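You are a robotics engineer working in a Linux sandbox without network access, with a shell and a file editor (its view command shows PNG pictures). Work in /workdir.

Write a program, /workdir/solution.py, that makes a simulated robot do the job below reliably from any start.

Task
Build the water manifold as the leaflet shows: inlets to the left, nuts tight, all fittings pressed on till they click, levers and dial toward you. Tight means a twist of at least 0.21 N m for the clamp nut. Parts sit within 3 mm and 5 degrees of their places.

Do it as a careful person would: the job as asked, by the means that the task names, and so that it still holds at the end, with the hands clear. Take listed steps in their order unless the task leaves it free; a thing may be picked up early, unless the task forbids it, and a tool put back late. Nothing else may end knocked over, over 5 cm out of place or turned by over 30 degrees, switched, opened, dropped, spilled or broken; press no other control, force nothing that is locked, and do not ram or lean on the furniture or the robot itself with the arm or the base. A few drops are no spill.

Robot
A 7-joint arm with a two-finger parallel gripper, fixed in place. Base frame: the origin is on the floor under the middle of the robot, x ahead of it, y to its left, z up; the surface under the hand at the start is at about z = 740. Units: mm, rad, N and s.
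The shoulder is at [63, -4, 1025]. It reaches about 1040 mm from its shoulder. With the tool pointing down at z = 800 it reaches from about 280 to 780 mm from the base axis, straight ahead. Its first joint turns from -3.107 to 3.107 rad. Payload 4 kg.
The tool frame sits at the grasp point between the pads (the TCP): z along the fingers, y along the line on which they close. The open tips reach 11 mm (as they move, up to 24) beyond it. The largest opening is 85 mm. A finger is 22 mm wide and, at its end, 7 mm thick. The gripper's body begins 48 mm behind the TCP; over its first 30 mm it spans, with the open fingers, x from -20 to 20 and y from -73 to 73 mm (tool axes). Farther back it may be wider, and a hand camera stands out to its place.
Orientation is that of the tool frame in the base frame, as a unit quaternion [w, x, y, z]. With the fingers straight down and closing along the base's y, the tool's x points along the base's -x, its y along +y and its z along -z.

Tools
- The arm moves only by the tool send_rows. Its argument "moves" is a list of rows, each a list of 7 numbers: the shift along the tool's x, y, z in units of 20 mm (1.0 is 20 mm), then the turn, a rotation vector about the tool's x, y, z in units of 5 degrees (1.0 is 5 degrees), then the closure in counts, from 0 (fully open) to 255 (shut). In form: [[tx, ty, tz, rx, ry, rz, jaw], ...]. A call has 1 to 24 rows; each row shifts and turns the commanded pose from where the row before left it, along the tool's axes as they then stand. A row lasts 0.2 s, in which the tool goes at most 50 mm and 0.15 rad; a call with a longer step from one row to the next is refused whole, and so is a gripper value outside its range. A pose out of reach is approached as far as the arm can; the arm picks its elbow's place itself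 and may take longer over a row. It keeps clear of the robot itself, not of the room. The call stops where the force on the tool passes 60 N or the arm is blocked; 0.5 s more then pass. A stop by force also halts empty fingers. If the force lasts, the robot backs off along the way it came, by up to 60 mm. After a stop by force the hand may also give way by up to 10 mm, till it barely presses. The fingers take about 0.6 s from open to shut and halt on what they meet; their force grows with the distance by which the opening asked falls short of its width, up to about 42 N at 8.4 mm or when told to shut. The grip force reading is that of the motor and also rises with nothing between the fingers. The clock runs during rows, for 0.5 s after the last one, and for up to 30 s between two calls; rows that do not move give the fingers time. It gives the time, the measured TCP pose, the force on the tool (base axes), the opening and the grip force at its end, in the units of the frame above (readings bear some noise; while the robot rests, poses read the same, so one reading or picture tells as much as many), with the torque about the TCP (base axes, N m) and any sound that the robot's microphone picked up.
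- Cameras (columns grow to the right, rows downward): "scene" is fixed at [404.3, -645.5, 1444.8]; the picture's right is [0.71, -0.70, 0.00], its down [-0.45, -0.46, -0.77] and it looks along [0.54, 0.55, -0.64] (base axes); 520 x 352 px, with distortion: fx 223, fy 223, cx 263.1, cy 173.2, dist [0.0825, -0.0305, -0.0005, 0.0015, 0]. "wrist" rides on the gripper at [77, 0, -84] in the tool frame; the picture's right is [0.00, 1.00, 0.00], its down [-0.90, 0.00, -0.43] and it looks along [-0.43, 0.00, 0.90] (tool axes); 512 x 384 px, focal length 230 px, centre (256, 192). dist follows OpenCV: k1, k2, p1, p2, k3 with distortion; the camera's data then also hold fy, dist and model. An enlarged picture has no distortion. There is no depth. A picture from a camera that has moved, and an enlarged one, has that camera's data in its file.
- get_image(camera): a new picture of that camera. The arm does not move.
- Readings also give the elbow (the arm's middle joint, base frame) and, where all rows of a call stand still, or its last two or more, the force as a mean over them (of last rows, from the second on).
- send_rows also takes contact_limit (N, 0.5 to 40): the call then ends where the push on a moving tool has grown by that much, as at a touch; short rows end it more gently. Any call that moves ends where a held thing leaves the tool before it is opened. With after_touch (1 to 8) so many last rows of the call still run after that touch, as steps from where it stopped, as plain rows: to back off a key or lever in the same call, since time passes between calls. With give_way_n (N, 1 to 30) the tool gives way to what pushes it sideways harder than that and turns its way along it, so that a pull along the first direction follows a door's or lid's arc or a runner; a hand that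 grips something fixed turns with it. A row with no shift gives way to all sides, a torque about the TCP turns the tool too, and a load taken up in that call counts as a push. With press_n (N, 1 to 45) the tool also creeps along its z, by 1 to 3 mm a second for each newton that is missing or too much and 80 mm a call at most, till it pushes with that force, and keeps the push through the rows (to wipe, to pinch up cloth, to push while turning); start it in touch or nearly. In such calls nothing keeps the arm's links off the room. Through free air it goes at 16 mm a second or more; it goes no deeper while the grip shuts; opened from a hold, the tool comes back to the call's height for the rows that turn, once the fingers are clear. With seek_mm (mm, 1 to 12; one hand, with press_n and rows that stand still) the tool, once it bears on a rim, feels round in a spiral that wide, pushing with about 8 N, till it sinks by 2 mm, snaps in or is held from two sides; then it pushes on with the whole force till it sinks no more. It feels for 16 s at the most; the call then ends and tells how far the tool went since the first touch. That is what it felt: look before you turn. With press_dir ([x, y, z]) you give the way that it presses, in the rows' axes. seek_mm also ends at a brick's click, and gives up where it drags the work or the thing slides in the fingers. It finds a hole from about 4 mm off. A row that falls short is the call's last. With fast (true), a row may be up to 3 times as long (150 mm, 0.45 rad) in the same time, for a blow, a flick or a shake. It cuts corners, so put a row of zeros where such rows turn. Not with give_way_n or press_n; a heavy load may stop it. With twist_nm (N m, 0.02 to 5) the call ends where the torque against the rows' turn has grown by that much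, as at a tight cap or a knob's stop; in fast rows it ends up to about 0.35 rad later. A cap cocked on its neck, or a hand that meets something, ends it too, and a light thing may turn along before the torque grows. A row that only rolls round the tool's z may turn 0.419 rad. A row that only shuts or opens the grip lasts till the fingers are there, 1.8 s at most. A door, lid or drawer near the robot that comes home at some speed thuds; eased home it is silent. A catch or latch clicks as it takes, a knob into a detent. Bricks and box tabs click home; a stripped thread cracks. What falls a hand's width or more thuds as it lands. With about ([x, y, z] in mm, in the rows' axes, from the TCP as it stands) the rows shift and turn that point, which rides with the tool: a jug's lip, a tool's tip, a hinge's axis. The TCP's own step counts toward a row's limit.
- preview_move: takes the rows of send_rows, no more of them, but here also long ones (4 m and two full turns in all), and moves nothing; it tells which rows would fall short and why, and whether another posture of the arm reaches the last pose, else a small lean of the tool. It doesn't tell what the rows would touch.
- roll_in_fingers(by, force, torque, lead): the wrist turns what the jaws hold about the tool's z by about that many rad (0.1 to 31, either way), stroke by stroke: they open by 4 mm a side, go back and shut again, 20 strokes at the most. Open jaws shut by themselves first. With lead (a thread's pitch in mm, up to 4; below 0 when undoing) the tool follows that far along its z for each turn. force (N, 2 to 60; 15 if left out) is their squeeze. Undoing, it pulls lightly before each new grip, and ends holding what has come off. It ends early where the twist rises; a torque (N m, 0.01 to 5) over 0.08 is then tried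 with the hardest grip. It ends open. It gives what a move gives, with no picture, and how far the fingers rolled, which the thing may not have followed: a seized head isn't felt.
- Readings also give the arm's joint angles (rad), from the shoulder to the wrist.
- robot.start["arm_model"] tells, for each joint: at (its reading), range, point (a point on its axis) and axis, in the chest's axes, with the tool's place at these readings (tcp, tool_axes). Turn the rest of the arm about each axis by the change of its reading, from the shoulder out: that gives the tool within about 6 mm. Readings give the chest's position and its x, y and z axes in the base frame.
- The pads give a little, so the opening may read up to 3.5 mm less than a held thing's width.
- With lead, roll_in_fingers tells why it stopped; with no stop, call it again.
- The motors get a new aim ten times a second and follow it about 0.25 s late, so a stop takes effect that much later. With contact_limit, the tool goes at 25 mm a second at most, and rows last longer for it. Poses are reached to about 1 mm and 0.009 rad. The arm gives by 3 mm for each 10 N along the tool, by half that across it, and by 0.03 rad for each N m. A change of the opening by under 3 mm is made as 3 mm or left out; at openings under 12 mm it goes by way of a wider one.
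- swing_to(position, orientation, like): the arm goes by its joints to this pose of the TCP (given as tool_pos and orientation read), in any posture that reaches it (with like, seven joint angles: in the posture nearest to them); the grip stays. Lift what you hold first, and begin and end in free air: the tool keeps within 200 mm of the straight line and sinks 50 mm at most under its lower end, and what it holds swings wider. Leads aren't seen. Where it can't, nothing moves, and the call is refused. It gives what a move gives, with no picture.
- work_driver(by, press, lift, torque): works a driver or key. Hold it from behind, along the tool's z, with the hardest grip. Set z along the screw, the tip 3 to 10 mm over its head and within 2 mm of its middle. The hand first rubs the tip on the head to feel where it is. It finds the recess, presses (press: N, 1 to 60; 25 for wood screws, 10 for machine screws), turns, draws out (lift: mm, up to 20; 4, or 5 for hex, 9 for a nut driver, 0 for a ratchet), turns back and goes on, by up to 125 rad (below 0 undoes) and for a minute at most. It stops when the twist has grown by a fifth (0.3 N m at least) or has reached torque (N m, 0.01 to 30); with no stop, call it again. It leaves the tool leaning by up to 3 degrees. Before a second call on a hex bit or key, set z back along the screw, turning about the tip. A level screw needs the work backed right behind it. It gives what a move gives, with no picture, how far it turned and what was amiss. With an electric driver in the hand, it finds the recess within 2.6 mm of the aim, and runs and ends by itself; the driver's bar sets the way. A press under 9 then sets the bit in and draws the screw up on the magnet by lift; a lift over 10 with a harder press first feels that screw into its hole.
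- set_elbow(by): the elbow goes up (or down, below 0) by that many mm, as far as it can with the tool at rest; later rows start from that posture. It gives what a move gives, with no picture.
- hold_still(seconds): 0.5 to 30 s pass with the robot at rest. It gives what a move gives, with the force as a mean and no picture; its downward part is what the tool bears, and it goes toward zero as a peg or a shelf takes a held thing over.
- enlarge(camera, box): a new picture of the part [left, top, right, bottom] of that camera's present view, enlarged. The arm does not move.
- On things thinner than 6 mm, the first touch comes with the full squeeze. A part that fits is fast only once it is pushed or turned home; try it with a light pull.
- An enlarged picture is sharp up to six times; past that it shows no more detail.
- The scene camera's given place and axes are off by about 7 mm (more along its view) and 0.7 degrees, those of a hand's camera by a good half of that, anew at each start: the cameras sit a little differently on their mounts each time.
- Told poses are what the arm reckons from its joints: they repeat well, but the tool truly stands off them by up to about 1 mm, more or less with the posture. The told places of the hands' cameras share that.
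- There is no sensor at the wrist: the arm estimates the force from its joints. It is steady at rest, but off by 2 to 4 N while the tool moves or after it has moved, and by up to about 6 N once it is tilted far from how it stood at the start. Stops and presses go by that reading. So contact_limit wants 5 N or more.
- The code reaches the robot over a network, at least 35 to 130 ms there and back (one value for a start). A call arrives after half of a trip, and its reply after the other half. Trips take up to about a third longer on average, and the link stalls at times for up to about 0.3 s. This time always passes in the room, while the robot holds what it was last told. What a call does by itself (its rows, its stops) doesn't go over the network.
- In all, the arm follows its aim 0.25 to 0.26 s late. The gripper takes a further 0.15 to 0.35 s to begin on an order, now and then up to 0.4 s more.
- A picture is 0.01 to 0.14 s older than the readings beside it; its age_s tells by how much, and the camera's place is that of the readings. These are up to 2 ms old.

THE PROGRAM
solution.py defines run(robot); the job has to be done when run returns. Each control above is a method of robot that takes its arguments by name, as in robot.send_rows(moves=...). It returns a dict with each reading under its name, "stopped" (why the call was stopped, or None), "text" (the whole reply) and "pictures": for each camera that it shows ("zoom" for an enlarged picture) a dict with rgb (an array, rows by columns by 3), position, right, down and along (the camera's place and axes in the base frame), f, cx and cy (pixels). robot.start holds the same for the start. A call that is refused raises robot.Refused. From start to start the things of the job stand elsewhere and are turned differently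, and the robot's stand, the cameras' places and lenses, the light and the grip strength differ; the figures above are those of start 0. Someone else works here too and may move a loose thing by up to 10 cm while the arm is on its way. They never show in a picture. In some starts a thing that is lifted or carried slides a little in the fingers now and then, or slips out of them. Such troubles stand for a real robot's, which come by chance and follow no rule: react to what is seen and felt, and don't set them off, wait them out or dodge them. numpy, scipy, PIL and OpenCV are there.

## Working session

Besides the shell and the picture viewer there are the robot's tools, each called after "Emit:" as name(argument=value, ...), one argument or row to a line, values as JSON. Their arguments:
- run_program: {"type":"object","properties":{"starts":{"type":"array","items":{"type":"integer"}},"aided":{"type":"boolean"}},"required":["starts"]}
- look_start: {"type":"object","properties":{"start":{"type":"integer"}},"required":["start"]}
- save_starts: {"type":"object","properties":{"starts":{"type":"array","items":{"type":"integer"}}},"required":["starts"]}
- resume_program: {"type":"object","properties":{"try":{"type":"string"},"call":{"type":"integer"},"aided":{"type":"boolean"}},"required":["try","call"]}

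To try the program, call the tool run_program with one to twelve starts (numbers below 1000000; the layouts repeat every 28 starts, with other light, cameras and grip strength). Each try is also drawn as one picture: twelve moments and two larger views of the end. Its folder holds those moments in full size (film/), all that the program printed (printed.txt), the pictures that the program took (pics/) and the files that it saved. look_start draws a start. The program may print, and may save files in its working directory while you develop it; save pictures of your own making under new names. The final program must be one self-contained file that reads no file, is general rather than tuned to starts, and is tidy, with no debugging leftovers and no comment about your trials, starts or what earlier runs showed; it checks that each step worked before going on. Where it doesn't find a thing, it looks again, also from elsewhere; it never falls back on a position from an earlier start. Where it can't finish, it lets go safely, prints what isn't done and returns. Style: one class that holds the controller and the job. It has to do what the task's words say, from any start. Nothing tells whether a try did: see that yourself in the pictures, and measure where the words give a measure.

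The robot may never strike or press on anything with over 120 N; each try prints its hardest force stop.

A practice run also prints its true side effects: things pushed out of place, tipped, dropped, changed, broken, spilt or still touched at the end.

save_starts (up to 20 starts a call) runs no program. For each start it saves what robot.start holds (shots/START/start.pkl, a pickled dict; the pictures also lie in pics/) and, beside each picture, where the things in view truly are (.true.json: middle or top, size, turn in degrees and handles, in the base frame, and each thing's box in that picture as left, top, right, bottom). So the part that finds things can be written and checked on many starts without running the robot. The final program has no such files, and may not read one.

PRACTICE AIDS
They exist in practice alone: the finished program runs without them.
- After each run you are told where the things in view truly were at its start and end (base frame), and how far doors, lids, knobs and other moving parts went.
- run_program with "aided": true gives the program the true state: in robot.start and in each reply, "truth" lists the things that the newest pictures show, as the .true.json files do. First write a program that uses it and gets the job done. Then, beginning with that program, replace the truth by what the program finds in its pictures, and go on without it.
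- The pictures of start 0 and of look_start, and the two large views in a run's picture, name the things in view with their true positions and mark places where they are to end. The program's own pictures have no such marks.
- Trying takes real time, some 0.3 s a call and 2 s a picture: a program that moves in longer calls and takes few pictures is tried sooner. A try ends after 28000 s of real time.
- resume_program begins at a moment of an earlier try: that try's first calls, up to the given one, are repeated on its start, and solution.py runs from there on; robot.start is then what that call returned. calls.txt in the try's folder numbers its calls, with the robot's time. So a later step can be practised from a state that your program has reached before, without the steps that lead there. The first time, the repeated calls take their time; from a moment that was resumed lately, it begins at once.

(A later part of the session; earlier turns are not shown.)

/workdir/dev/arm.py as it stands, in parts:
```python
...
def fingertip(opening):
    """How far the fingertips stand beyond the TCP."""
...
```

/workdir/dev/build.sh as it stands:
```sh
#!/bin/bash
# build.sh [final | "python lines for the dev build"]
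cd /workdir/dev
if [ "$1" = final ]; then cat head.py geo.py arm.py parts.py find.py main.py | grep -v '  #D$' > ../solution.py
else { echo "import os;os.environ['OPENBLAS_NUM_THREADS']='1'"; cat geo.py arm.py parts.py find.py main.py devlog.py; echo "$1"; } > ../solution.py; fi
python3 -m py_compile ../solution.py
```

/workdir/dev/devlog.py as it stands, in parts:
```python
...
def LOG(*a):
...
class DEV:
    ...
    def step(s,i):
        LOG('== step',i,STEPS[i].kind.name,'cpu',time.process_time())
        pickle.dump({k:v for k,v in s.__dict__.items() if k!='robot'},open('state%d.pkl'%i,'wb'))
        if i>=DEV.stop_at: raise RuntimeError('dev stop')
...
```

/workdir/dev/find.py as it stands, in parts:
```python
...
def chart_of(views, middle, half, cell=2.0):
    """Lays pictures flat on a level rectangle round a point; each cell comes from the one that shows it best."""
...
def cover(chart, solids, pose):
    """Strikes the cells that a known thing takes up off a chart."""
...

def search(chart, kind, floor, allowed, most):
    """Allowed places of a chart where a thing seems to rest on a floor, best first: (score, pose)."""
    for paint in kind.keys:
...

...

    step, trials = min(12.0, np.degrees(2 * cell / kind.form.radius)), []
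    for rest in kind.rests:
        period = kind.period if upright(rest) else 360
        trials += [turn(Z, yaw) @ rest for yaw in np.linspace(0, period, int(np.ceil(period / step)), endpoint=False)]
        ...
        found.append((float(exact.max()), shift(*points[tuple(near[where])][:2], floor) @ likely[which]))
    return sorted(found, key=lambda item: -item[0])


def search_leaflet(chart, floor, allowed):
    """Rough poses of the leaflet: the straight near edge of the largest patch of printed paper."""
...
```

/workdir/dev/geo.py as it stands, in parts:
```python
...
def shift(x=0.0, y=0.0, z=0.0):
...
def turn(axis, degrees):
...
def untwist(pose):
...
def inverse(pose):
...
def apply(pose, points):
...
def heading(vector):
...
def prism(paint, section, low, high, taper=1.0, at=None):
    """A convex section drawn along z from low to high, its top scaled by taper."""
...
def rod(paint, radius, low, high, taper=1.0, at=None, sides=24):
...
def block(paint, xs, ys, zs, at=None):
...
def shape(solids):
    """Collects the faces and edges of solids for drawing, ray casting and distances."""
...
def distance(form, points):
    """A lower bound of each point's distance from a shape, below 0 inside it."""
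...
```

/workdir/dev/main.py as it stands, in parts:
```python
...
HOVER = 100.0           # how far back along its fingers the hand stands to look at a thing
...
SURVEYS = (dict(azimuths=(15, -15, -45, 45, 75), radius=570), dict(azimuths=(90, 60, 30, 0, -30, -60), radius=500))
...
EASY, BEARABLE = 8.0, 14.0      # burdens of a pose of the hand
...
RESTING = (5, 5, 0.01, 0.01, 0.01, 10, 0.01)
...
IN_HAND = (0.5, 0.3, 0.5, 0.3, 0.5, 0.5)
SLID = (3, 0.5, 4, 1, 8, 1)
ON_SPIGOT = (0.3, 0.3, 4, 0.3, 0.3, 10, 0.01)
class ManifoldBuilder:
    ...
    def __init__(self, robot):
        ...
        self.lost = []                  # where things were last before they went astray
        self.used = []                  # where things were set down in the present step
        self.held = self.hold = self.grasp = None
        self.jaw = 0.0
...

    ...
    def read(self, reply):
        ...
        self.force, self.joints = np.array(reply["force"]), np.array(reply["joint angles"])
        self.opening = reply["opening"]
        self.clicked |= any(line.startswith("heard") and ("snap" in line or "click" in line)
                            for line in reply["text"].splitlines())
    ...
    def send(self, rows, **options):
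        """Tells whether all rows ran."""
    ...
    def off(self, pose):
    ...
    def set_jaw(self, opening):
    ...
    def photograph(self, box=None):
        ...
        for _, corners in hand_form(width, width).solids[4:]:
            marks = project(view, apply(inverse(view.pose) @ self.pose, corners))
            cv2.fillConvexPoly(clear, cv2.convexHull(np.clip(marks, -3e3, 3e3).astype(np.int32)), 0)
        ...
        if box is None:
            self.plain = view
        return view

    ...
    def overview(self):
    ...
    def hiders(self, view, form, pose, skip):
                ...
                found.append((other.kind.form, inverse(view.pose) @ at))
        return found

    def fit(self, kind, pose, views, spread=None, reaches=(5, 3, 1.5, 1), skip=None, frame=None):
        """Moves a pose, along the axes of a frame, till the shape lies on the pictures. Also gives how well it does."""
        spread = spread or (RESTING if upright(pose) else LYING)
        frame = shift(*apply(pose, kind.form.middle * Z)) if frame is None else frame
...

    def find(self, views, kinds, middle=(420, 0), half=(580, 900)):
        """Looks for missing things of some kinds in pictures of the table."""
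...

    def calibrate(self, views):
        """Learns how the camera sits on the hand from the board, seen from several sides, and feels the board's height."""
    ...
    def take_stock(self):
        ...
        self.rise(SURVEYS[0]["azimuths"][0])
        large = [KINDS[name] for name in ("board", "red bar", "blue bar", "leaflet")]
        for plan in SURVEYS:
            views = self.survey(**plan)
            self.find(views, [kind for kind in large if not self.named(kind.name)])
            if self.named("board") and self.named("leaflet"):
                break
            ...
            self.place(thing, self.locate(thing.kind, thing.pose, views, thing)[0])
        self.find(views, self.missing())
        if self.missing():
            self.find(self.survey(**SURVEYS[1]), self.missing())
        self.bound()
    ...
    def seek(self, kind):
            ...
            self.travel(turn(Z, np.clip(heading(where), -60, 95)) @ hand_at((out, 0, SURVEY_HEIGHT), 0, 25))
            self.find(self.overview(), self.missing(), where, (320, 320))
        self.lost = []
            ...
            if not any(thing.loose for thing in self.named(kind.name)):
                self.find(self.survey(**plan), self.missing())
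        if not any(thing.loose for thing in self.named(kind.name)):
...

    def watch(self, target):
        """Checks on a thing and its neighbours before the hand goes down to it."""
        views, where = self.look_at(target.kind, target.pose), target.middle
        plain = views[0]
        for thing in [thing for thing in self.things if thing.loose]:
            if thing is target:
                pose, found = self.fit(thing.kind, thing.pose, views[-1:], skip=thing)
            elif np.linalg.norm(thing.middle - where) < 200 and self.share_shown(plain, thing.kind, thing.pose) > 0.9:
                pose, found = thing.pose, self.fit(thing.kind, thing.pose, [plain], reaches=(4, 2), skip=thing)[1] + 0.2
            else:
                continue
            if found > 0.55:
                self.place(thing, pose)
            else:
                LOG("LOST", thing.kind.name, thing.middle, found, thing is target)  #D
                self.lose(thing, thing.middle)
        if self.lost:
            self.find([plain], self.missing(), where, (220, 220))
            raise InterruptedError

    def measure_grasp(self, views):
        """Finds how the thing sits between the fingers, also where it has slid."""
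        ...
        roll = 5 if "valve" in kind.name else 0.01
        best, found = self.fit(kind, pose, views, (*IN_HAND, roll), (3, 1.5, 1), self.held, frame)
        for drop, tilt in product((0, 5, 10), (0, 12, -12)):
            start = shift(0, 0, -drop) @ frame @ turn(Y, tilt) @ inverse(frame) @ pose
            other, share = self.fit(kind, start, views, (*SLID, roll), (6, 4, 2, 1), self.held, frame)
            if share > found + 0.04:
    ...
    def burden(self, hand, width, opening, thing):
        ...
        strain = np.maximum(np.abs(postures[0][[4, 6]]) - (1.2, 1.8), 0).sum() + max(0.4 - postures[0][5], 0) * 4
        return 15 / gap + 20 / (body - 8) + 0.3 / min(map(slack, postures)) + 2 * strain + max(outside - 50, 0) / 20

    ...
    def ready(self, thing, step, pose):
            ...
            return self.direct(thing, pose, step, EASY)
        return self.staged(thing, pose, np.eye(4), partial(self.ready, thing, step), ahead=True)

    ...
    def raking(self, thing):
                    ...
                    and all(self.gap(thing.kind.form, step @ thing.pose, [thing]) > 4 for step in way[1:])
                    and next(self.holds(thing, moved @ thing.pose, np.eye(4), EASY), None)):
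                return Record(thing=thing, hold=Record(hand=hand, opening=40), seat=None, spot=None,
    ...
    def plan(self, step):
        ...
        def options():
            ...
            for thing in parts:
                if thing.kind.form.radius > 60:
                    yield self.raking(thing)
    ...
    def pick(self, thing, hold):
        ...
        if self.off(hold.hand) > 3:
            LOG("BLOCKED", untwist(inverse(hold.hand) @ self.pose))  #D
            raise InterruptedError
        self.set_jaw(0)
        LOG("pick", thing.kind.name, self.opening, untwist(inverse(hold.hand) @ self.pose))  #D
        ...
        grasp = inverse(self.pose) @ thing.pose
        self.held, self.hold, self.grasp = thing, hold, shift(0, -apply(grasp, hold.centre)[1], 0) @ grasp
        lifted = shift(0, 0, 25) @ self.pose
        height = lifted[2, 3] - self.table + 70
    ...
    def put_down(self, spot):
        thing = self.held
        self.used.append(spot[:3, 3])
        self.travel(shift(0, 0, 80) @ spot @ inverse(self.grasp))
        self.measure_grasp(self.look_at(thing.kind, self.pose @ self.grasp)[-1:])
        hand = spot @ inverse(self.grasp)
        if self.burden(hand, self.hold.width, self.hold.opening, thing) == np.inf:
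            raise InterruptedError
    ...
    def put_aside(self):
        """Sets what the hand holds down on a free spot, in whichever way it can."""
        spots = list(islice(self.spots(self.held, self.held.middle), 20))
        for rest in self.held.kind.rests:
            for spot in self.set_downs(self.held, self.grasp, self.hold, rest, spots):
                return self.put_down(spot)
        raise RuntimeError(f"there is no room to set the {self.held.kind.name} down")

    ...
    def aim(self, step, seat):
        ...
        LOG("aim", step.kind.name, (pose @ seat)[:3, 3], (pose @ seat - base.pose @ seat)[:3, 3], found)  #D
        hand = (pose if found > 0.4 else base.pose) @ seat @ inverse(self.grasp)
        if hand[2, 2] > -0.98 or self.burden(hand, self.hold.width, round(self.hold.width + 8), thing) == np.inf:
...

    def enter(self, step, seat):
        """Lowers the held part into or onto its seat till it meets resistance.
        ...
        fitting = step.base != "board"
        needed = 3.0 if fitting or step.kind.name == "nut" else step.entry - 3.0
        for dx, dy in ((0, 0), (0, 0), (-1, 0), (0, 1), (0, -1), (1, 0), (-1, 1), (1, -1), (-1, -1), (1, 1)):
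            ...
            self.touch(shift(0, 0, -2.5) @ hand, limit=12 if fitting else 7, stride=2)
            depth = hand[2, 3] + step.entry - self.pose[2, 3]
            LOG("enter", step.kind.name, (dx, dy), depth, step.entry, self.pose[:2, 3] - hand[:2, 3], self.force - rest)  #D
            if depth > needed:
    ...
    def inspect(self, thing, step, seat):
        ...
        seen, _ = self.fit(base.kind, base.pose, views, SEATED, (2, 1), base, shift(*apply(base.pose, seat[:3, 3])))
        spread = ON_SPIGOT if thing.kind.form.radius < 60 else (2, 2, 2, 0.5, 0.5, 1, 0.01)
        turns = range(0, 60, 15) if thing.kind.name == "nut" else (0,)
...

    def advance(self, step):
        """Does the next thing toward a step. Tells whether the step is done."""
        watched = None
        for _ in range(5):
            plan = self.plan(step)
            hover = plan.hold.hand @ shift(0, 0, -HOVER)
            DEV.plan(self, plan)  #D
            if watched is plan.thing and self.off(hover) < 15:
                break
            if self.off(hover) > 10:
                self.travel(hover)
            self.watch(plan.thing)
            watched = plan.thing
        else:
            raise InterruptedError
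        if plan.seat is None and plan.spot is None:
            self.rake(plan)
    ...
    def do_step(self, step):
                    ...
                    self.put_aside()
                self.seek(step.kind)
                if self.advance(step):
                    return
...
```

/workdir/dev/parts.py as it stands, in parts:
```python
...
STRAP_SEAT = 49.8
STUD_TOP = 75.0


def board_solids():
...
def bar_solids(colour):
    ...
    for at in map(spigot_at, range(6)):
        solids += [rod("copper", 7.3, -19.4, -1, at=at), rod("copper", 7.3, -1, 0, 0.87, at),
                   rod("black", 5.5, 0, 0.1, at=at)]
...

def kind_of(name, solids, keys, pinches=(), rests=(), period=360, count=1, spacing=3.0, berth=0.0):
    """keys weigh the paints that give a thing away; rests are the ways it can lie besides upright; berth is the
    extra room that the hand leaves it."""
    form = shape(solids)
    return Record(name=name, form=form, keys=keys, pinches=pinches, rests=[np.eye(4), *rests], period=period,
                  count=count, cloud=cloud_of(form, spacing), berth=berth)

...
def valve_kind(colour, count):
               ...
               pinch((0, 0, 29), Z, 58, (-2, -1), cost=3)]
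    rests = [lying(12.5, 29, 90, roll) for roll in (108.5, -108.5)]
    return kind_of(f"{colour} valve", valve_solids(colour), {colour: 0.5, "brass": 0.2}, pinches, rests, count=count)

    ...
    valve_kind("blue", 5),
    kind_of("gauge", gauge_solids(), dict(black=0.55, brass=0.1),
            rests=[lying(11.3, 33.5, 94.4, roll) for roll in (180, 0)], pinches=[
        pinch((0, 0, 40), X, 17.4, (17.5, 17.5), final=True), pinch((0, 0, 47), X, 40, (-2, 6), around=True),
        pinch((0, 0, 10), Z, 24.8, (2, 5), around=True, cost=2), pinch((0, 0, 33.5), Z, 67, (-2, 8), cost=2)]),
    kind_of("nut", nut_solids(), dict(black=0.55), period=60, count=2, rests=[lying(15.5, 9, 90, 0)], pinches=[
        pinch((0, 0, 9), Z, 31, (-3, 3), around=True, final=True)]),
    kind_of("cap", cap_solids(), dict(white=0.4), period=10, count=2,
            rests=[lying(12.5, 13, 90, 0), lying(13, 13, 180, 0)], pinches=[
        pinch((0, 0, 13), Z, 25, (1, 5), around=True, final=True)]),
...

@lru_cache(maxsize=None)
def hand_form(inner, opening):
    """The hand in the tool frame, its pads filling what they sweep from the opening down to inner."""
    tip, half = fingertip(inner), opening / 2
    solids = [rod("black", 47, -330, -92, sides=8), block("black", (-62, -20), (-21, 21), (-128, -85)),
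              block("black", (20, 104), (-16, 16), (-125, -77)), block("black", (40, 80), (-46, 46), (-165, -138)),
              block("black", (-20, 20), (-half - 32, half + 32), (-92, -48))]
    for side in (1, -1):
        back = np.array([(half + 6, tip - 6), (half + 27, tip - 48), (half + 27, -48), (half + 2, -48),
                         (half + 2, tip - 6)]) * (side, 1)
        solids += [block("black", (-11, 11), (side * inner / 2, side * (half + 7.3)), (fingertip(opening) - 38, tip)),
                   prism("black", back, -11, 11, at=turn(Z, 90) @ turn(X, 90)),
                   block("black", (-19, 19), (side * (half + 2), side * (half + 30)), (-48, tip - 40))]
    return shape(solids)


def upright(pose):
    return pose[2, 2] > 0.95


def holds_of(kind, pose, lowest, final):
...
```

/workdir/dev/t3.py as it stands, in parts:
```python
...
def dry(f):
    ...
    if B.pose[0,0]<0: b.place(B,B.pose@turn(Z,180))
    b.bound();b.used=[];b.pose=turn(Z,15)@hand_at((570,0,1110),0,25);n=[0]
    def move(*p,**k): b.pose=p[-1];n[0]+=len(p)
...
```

View /tmp/a.png

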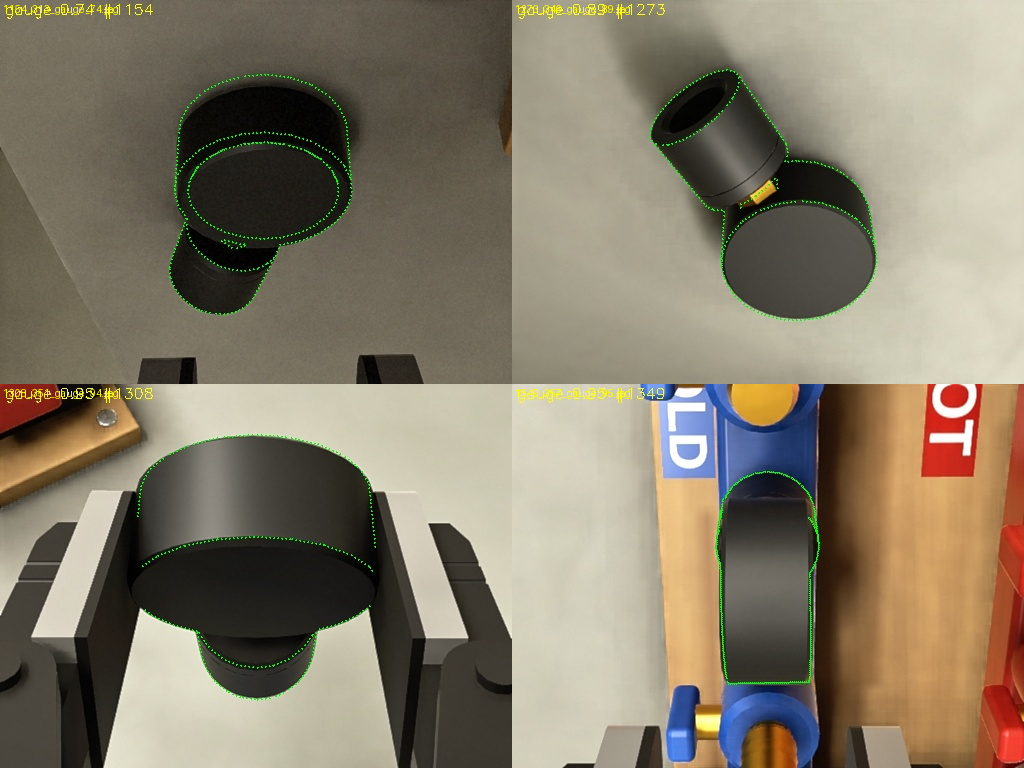

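```bash
cd /workdir; python3 - <<'E'
import sys;sys.path.insert(0,'dev');from ed import *
cut('parts.py','@lru_cache','def upright','''@lru_cache(maxsize=None)
def hand_form(inner, opening):
    """The room that the hand takes as it comes along its z, with what the pads sweep from the opening down to inner."""
    tip, half, rear = fingertip(opening), opening / 2, -200
    swing = heading((half - 4.9, tip + 32.3)) - heading((37.6, 43.3))
    out, up = (30.6, -83.4) + turn(Z, swing)[:2, :2] @ (31.5, -3.8)
    link = [(half + 2, tip - 6), (half + 7, tip - 6), (half + 30, tip - 46), (half + 32.5, tip - 51), (out + 5, up + 5),
            (out + 7, up), (out + 7, rear), (half + 2, rear)]
    link = np.array(link)[ConvexHull(link).vertices]
    solids = [rod("black", 47, -330, -92, sides=8), block("black", (-62, -20), (-21, 21), (rear, -85)),
              block("black", (20, 104), (-16, 16), (rear, -77)), block("black", (40, 80), (-46, 46), (rear, -138)),
              block("black", (-20, 20), (-half - 20, half + 20), (-92, -48))]
    for side in (1, -1):
        solids += [block("black", (-11, 11), (side * inner / 2, side * (half + 7.3)), (tip - 38, fingertip(inner))),
                   prism("black", link * (side, 1), -13, 13, at=turn(Z, 90) @ turn(X, 90)),
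                   block("black", (-20, 20), (side * (half + 2), side * (half + 16)), (-48, tip - 38))]
    return shape(solids)


''')
sub('parts.py',[('''        solids += [rod("copper", 7.3, -19.4, -1, at=at), rod("copper", 7.3, -1, 0, 0.87, at),''','''        solids += [rod("red" if colour == "red" else "copper", 7.3, -19.4, -1, at=at), rod("copper", 7.3, -1, 0, 0.87, at),'''),
('''def kind_of(name, solids, keys, pinches=(), rests=(), period=360, count=1, spacing=3.0, berth=0.0):
    """keys weigh the paints that give a thing away; rests are the ways it can lie besides upright; berth is the
    extra room that the hand leaves it."""
    form = shape(solids)
    return Record(name=name, form=form, keys=keys, pinches=pinches, rests=[np.eye(4), *rests], period=period,
                  count=count, cloud=cloud_of(form, spacing), berth=berth)''',
'''def kind_of(name, solids, keys, pinches=(), usual=(UPRIGHT,), upset=(), period=360, count=1, spacing=3.0, berth=0.0):
    """keys weigh the paints that give a thing away; usual and upset are the ways in which it rests as laid out and
    after a fall; berth is the extra room that the hand leaves it."""
    form = shape(solids)
    return Record(name=name, form=form, keys=keys, pinches=pinches, usual=usual, rests=[*usual, *upset], period=period,
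                  count=count, cloud=cloud_of(form, spacing), berth=berth, long=form.radius > 60)'''),
('''    rests = [lying(12.5, 29, 90, roll) for roll in (108.5, -108.5)]
    return kind_of(f"{colour} valve", valve_solids(colour), {colour: 0.5, "brass": 0.2}, pinches, rests, count=count)''',
'''    usual = [lying(12.5, 29, 90, roll) for roll in (108.5, -108.5)]
    return kind_of(f"{colour} valve", valve_solids(colour), {colour: 0.5, "brass": 0.2}, pinches, usual, [UPRIGHT],
                   count=count)'''),
('''dict(black=0.55, brass=0.1),
            rests=[lying(11.3, 33.5, 94.4, roll) for roll in (180, 0)], pinches=[''','''dict(black=0.55, brass=0.1), usual=[lying(11.3, 33.5, 94.4, 180)],
            upset=[lying(11.3, 33.5, 94.4, 0), UPRIGHT], pinches=['''),
('rests=[lying(15.5, 9, 90, 0)]','upset=[lying(15.5, 9, 90, 0)]'),('rests=[lying(12.5, 13, 90, 0), ly','upset=[lying(12.5, 13, 90, 0), ly'),
('''STUD_TOP = 75.0
''','''STUD_TOP = 75.0
UPRIGHT = np.eye(4)
'''),
])
sub('find.py',[('def search(chart, kind, floor, allowed, most):\n    """Allowed places of a chart where a thing seems to rest on a floor, best first: (score, pose)."""',
'def search(chart, kind, rests, floor, allowed, most):\n    """Allowed places of a chart where a thing seems to rest on a floor in one of some ways: (score, pose)."""'),
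('''    for rest in kind.rests:
        period = kind.period if upright(rest) else 360''','''    for rest in rests:
        period = kind.period if abs(rest[2, 2]) > 0.9 else 360'''),
('    return sorted(found, key=lambda item: -item[0])\n','    return found\n')])
cut('main.py','    def find(self','    def calibrate(','''    def candidates(self, chart, kind, views, upset):
        """Fitted poses that a missing thing may have, with their ratings."""
        out = np.linalg.norm(chart.points[..., :2] - self.axis, axis=2)
        allowed, most = (out > 200) & (out < 980), kind.count - len(self.named(kind.name)) + 5
        if kind.keys:
            guesses = search(chart, kind, kind.usual, self.table, allowed, most)
        else:
            guesses = search_leaflet(chart, self.table, allowed)
        for rest in kind.rests[len(kind.usual):] if upset else ():
            guesses += [(score - 0.08, pose) for score, pose in search(chart, kind, [rest], self.table, allowed, 3)]
        for score, guess in guesses:
            pose, found = self.locate(kind, guess, views)
            yield score + found, pose

    def find(self, views, middle=(420, 0), half=(580, 900), upset=True, kinds=None):
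        """Looks for the missing things in pictures of the table."""
        chart = chart_of(views, (*middle[:2], self.table + 10), half)
        for thing in self.things:
            cover(chart, thing.kind.form.solids, thing.pose)
        for kind in [kind for kind in self.missing() if kinds is None or kind.name in kinds]:
            rated = sorted(self.candidates(chart, kind, views, upset), key=lambda item: -item[0])
            LOG("find", kind.name, [(r, int(np.degrees(np.arccos(np.clip(p[2, 2], -1, 1))))) for r, p in rated[:kind.count + 2]])  #D
            for rating, pose in rated:
                thing = Record(kind=kind, loose=bool(kind.pinches), seen=views[-1].told)
                self.place(thing, pose)
                taken = any(distance(other.kind.form, apply(inverse(other.pose), [thing.middle]))[0] < 4
                            for other in self.things)
                if len(self.named(kind.name)) < kind.count and rating > (0.9 if kind.name == "board" else 1.05) and not taken:
                    self.things.append(thing)
                    cover(chart, kind.form.solids, pose)
        DEV.chart(self, chart)  #D

''')
cut('main.py','        large = [KINDS','''            if self.named("board") and''','''        for plan in SURVEYS:
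            views = self.survey(**plan)
            self.find(views, kinds=("board", "red bar", "blue bar", "leaflet"))
''')
cut('main.py','    def watch(','    def measure_grasp(','''    def watch(self, target):
        """Checks on a thing and its neighbours before the hand goes down to it."""
        views, where = self.look_at(target.kind, target.pose), target.middle
        plain = views[0]
        for thing in [thing for thing in self.things if thing.loose]:
            if thing is target:
                pose, found = self.fit(thing.kind, thing.pose, views[-1:], skip=thing)
                thing.seen = plain.told
            elif np.linalg.norm(thing.middle - where) < 200 and self.share_shown(plain, thing.kind, thing.pose) > 0.9:
                pose, found = thing.pose, self.fit(thing.kind, thing.pose, [plain], reaches=(4, 2), skip=thing)[1] + 0.3
            else:
                continue
            if found > (0.45 if thing.kind.long else 0.72):
                self.place(thing, pose)
            else:
                LOG("LOST", thing.kind.name, thing.middle, found, thing is target)  #D
                self.lose(thing, thing.middle)
        if self.lost:
            self.find(views, where, (220, 220))

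''')
cut('main.py','    def advance(','        if plan.seat is None and','''    def advance(self, step):
        """Does the next thing toward a step. Tells whether the step is done."""
        for _ in range(6):
            self.seek(step.kind)
            plan = self.plan(step)
            hover = plan.hold.hand @ shift(0, 0, -HOVER)
            DEV.plan(self, plan)  #D
            if self.in_sight is plan.thing.seen and self.off(hover) < 15:
                break
            if self.off(hover) > 10:
                self.set_jaw(max(self.opening, plan.hold.opening))
                self.travel(hover)
            self.watch(plan.thing)
        else:
            raise InterruptedError
''')
s=open('dev/main.py').read()
s=s.replace('seen=views[-1].told','seen=views[0]').replace('thing.seen = plain.told','thing.seen = plain').replace('self.in_sight is plan.thing.seen','self.still and plan.thing.seen is self.plain')
s=s.replace('np.eye(4), partial','UPRIGHT, partial').replace('np.eye(4), EASY','UPRIGHT, EASY').replace('kind.form.radius > 60','kind.long').replace('ON_SPIGOT if thing.kind.form.radius < 60 else (2, 2, 2, 0.5, 0.5, 1, 0.01)','(2, 2, 2, 0.5, 0.5, 1, 0.01) if thing.kind.long else ON_SPIGOT')
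open('dev/main.py','w').write(s)
sub('main.py',[('''        self.find(views, self.missing())
        if self.missing():
            self.find(self.survey(**SURVEYS[1]), self.missing())''','''        self.find(views, upset=False)
        if self.missing():
            self.find(self.survey(**SURVEYS[1]), upset=False)'''),
('self.find(self.overview(), self.missing(), where, (320, 320))','self.find(self.overview(), where, (320, 320))'),
('self.find(self.survey(**plan), self.missing())','self.find(self.survey(**plan))'),
('''                self.seek(step.kind)
                if self.advance''','''                if self.advance'''),
('''        self.opening = reply["opening"]
''','''        self.opening, self.still = reply["opening"], False
'''),
('''            self.plain = view
''','''            self.plain, self.still = view, True
'''),
('''apply(inverse(view.pose) @ self.pose, corners))''','''apply(inverse(view.pose) @ self.pose, np.maximum(corners, (-99, -99, -92))))'''),
('''        self.held = self.hold''','''        self.blocked = []               # poses that the hand did not get to in the present step
        self.held = self.hold'''),
('''        self.used = []
        for _ in range(20)''','''        self.used, self.blocked = [], []
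        for _ in range(20)'''),
('''        return 15 / gap +''','''        failures = sum(np.abs(hand - other)[:3].ravel() @ np.tile((30, 30, 30, 1), 3) < 25 for other in self.blocked)
        return 5 * failures + 15 / gap +'''),
('''            LOG("BLOCKED", untwist(inverse(hold.hand) @ self.pose))  #D
''','''            LOG("BLOCKED", untwist(inverse(hold.hand) @ self.pose))  #D
            self.blocked.append(hold.hand)
'''),
('''        self.held, self.hold, self.grasp = thing, hold, shift(0, -apply(grasp, hold.centre)[1], 0) @ grasp
''','''        centre = apply(grasp, hold.centre)
        if thing.kind.long:
            across = max([*grasp[:3, :2].T, *-grasp[:3, :2].T], key=lambda axis: axis[1])
            grasp = shift(*centre) @ turn(np.cross(across, Y), np.degrees(1)) @ shift(*-centre) @ grasp
        self.held, self.hold, self.grasp = thing, hold, shift(0, -centre[1], 0) @ grasp
'''),
('''        best, found = self.fit(kind, pose, views, (*IN_HAND, roll), (3''','''        flat = np.array((1, 0.02, 1, 0.02, 1, 0.02)) if kind.form.radius > 150 else 1
        best, found = self.fit(kind, pose, views, (*np.multiply(IN_HAND, flat), roll), (3'''),
('''start, views, (*SLID, roll), (6''','''start, views, (*np.multiply(SLID, flat), roll), (6'''),
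('''        spread = spread or (RESTING''','''        spread = spread or (RESTING'''),
('''        hand = (pose if found > 0.4 else base.pose) @''','''        hand = (pose if found > 0.4 and thing.kind.form.radius < 150 else base.pose) @'''),
('''        spots = list(islice(self.spots(self.held, self.held.middle), 20))
        for rest in self.held.kind.rests:
            for spot in self.set_downs(self.held, self.grasp, self.hold, rest, spots):
                return self.put_down(spot)
        raise RuntimeError(f"there is no room to set the {self.held.kind.name} down")''',
'''        thing = self.held
        spots = list(islice(self.spots(thing, thing.middle), 20))
        for rest in self.rests_of(thing.kind, thing.pose):
            for spot in self.set_downs(thing, self.grasp, self.hold, rest, spots):
                return self.put_down(spot)
        self.put_down(thing.pose)'''),
('''            depth = hand[2, 3] + step.entry - self.pose[2, 3]
''','''            for reach in () if fitting else (1.5, 2.5, 3.5):
                if self.pose[2, 3] > hand[2, 3] + step.entry - needed:
                    LOG("wiggle", reach, hand[2, 3] + step.entry - self.pose[2, 3], untwist(inverse(hand) @ self.pose))  #D
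                    self.wiggle(reach)
            depth = hand[2, 3] + step.entry - self.pose[2, 3]
'''),
('''    def enter(self''','''    def wiggle(self, reach):
        """Presses lightly and circles, so that what rests on a rim finds its way in."""
        angles = np.linspace(0, 4 * np.pi, 24)
        radii = reach * np.minimum(1, np.minimum(0.4 * angles, 2 * angles[::-1]))
        way = np.zeros((24, 7))
        way[:, [0, 1, 5]] = radii[:, None] * np.c_[np.cos(angles) / 20, np.sin(angles) / 20, np.sin(1.5 * angles) / 15]
        self.send(np.diff(way, axis=0) + self.jaw * np.eye(7)[6], press_n=9)

    def enter(self'''),
])
sub('devlog.py',[("{k:v for k,v in s.__dict__.items() if k!='robot'}","{**{k:v for k,v in s.__dict__.items() if k not in('robot','plain')},'things':[Record(**{**t.__dict__,'seen':None}) for t in s.things]}")])
sub('t3.py',[("b.used=[];","b.used=[];b.blocked=[];b.joints=np.zeros(7);")]);sub('why.py',[("b.used=[]","b.used=[];b.blocked=[]")])
E
dev/build.sh ""; timeout 500 python3 dev/t3.py /tmp/t11/state.pkl /workdir/runs/025_start{1,2,3,4,5,6}/state0.pkl 2>&1 | cut -c1-250; cat runs/025_start[156]/log.txt | grep 'enter.*\(valve\|cap\|gauge\|nut\)' | awk '{printf "%s%s%s:%s ", substr($5,1,1),$(NF-8),$(NF-7),$(NF-6)}'; echo;  grep -B3 -A6 '#286 ' runs/025_start1/log.txt | cut -c1-130 | grep -v elbow | head -9
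```

```text
t11 m m m m m m sm sm fsm xfsm m m fsm fsm fsm fsm fsm sm cpu 14 worst 5.4 rows 1522
   nut [ 687. -435.  755.] 1 [{}, {'ik': 20, 'ok2': 10, 'ok3': 4, 'ok5': 2}]
025_start1 m m fm xRfm m xxxxx cpu 98 worst 21.5 rows 365
025_start2 m m m Rfm m m sm sm fsm fsm m fsm sm sm sm fsm fsm sm cpu 9 worst 0.7 rows 1464
   nut [331. 178. 755.] 156 [{}, {'ok4': 8, 'ok3': 4, 'ok5': 4, 'ok8': 4, 'gap:nut': 2, 'ok7': 2, 'ik': 2, 'gap:board': 6, 'iklift': 2, 'ikhover': 2}]
025_start3 m m m m m xxxxx cpu 134 worst 28.3 rows 263
025_start4 m m m Rm m m sm fsm fsm fsm m fm sm sm sm fsm fsm fsm cpu 10 worst 0.5 rows 1392
025_start5 m m m !RuntimeError('no strap cpu 0 worst 0.2 rows 74
025_start6 m m m Rfm m fm sm fsm fsm fsm m fm sm fsm fsm fsm fsm sm cpu 13 worst 0.9 rows 1477
n(00):7.68 n(00):7.48 r(00):3.67 r(00):11.24 r(00):10.74 r(00):11.09 c(00):2.66 c(00):2.70 c(-10):14.49 n(00):7.47 n(00):7.44 r(00):5.09 r(00):10.34 r(00):10.66 r(00):8.32 c(00):14.31 c(00):2.78 c(00):3.39 b(00):9.89 b(00):5.09 b(00):11.62 b(00):11.48 b(00):10.06 g(00):17.03 n(00):7.35 n(00):7.25 r(00):11.38 r(00):10.95 r(00):10.25 r(00):10.16 c(00):14.62 c(00):14.92 b(00):10.44 b(00):11.95 b(00):7.82 b(00):7.77 b(00):4.81 
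#274 332s p52 plan strap [605.8 -532.8 744.6] (to [480.0 -260.0 739.6] up) yaw -16 lean 14 w 37 q [0.1 -0.1 1.0 0.1]
#277 336s p54 plan strap [605.7 -532.8 744.6] (to [480.0 -260.0 739.6] up) yaw -16 lean 14 w 37 q [0.0 -0.2 1.1 0.6]
#285 347s p54 pick strap 0.00 [1.0 -0.3 -0.3 -0.1 0.2 -0.2]
#286 348s p54 TROUBLE InterruptedError() ((do_step 1546) (advance 1526) (pick 1305))
#287 350s p54 plan strap [605.7 -532.8 744.6] (to [480.0 -260.0 739.6] up) yaw -16 lean 14 w 37 q [0.0 -0.2 1.1 0.6]
#290 351s p56 LOST strap [605.7 -532.8 744.6] 0.00 True
#290 351s p56 find cap ((0.55 0.77) (0.26 0.33) (0.23 0.12) (0.32 0.00) (0.23 0.02) (0.24 0.00))
#290 351s p56 find strap ((0.21 0.35) (0.25 0.27) (0.21 0.30) (0.17 0.26))
#290 351s p56 TROUBLE InterruptedError() ((do_step 1546) (advance 1519) (watch 1101))
```

```bash
cd /workdir; python3 - <<'E'
import sys;sys.path.insert(0,'dev');from ed import *
sub('parts.py',[("pinch((0, 0, 9), Z, 31, (-3, 3), around=True, final=True)]),","pinch((0, 0, 9), Z, 31, (-3, 3), around=True, final=True), pinch((0, 0, 12), Z, 31, (0, 1), around=True, cost=1)]),")])
sub('main.py',[('needed = 3.0 if fitting','needed = 2.0 if fitting')])
E
dev/build.sh ""; timeout 300 python3 dev/t3.py /workdir/runs/025_start3/state0.pkl 2>&1 | cut -c1-250
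cat > dev/sum.sh <<'E'
#!/bin/bash
# sum.sh RUNNO : troubles of each start in short
for d in /workdir/runs/$1_start*; do echo "== ${d##*_} $(grep -c ' pick ' $d/log.txt) picks, $(grep -c wiggle $d/log.txt) wiggles, $(grep -c ' enter ' $d/log.txt) enters, last $(grep '== step' $d/log.txt | tail -1 | cut -d' ' -f6-8)"
grep 'TROUB\|DROP\|LOST\|NOPATH' $d/log.txt | grep -v 'TROUB.*(call ' | sed -E 's/ [0-9]+s p[0-9]+//; s/TROUBLE InterruptedError\(\) .*\((\w+ [0-9]+)\)\)/T \1/; s/\.[0-9]([] ])/\1/g' | cut -c1-90 | head -${2:-10} | tr '\n' ';'; echo; done
E
chmod +x dev/sum.sh
```

```text
   nut [331. 178. 755.] 156 [{}, {'ok4': 16, 'ok3': 6, 'ok5': 8, 'ok8': 6, 'gap:nut': 4, 'ok7': 4, 'ik': 4, 'gap:board': 12, 'iklift': 4, 'ikhover': 4, 'ok2': 2, 'ok6': 2}]
025_start3 m m m m m xxxxx cpu 190 worst 39.9 rows 263
```

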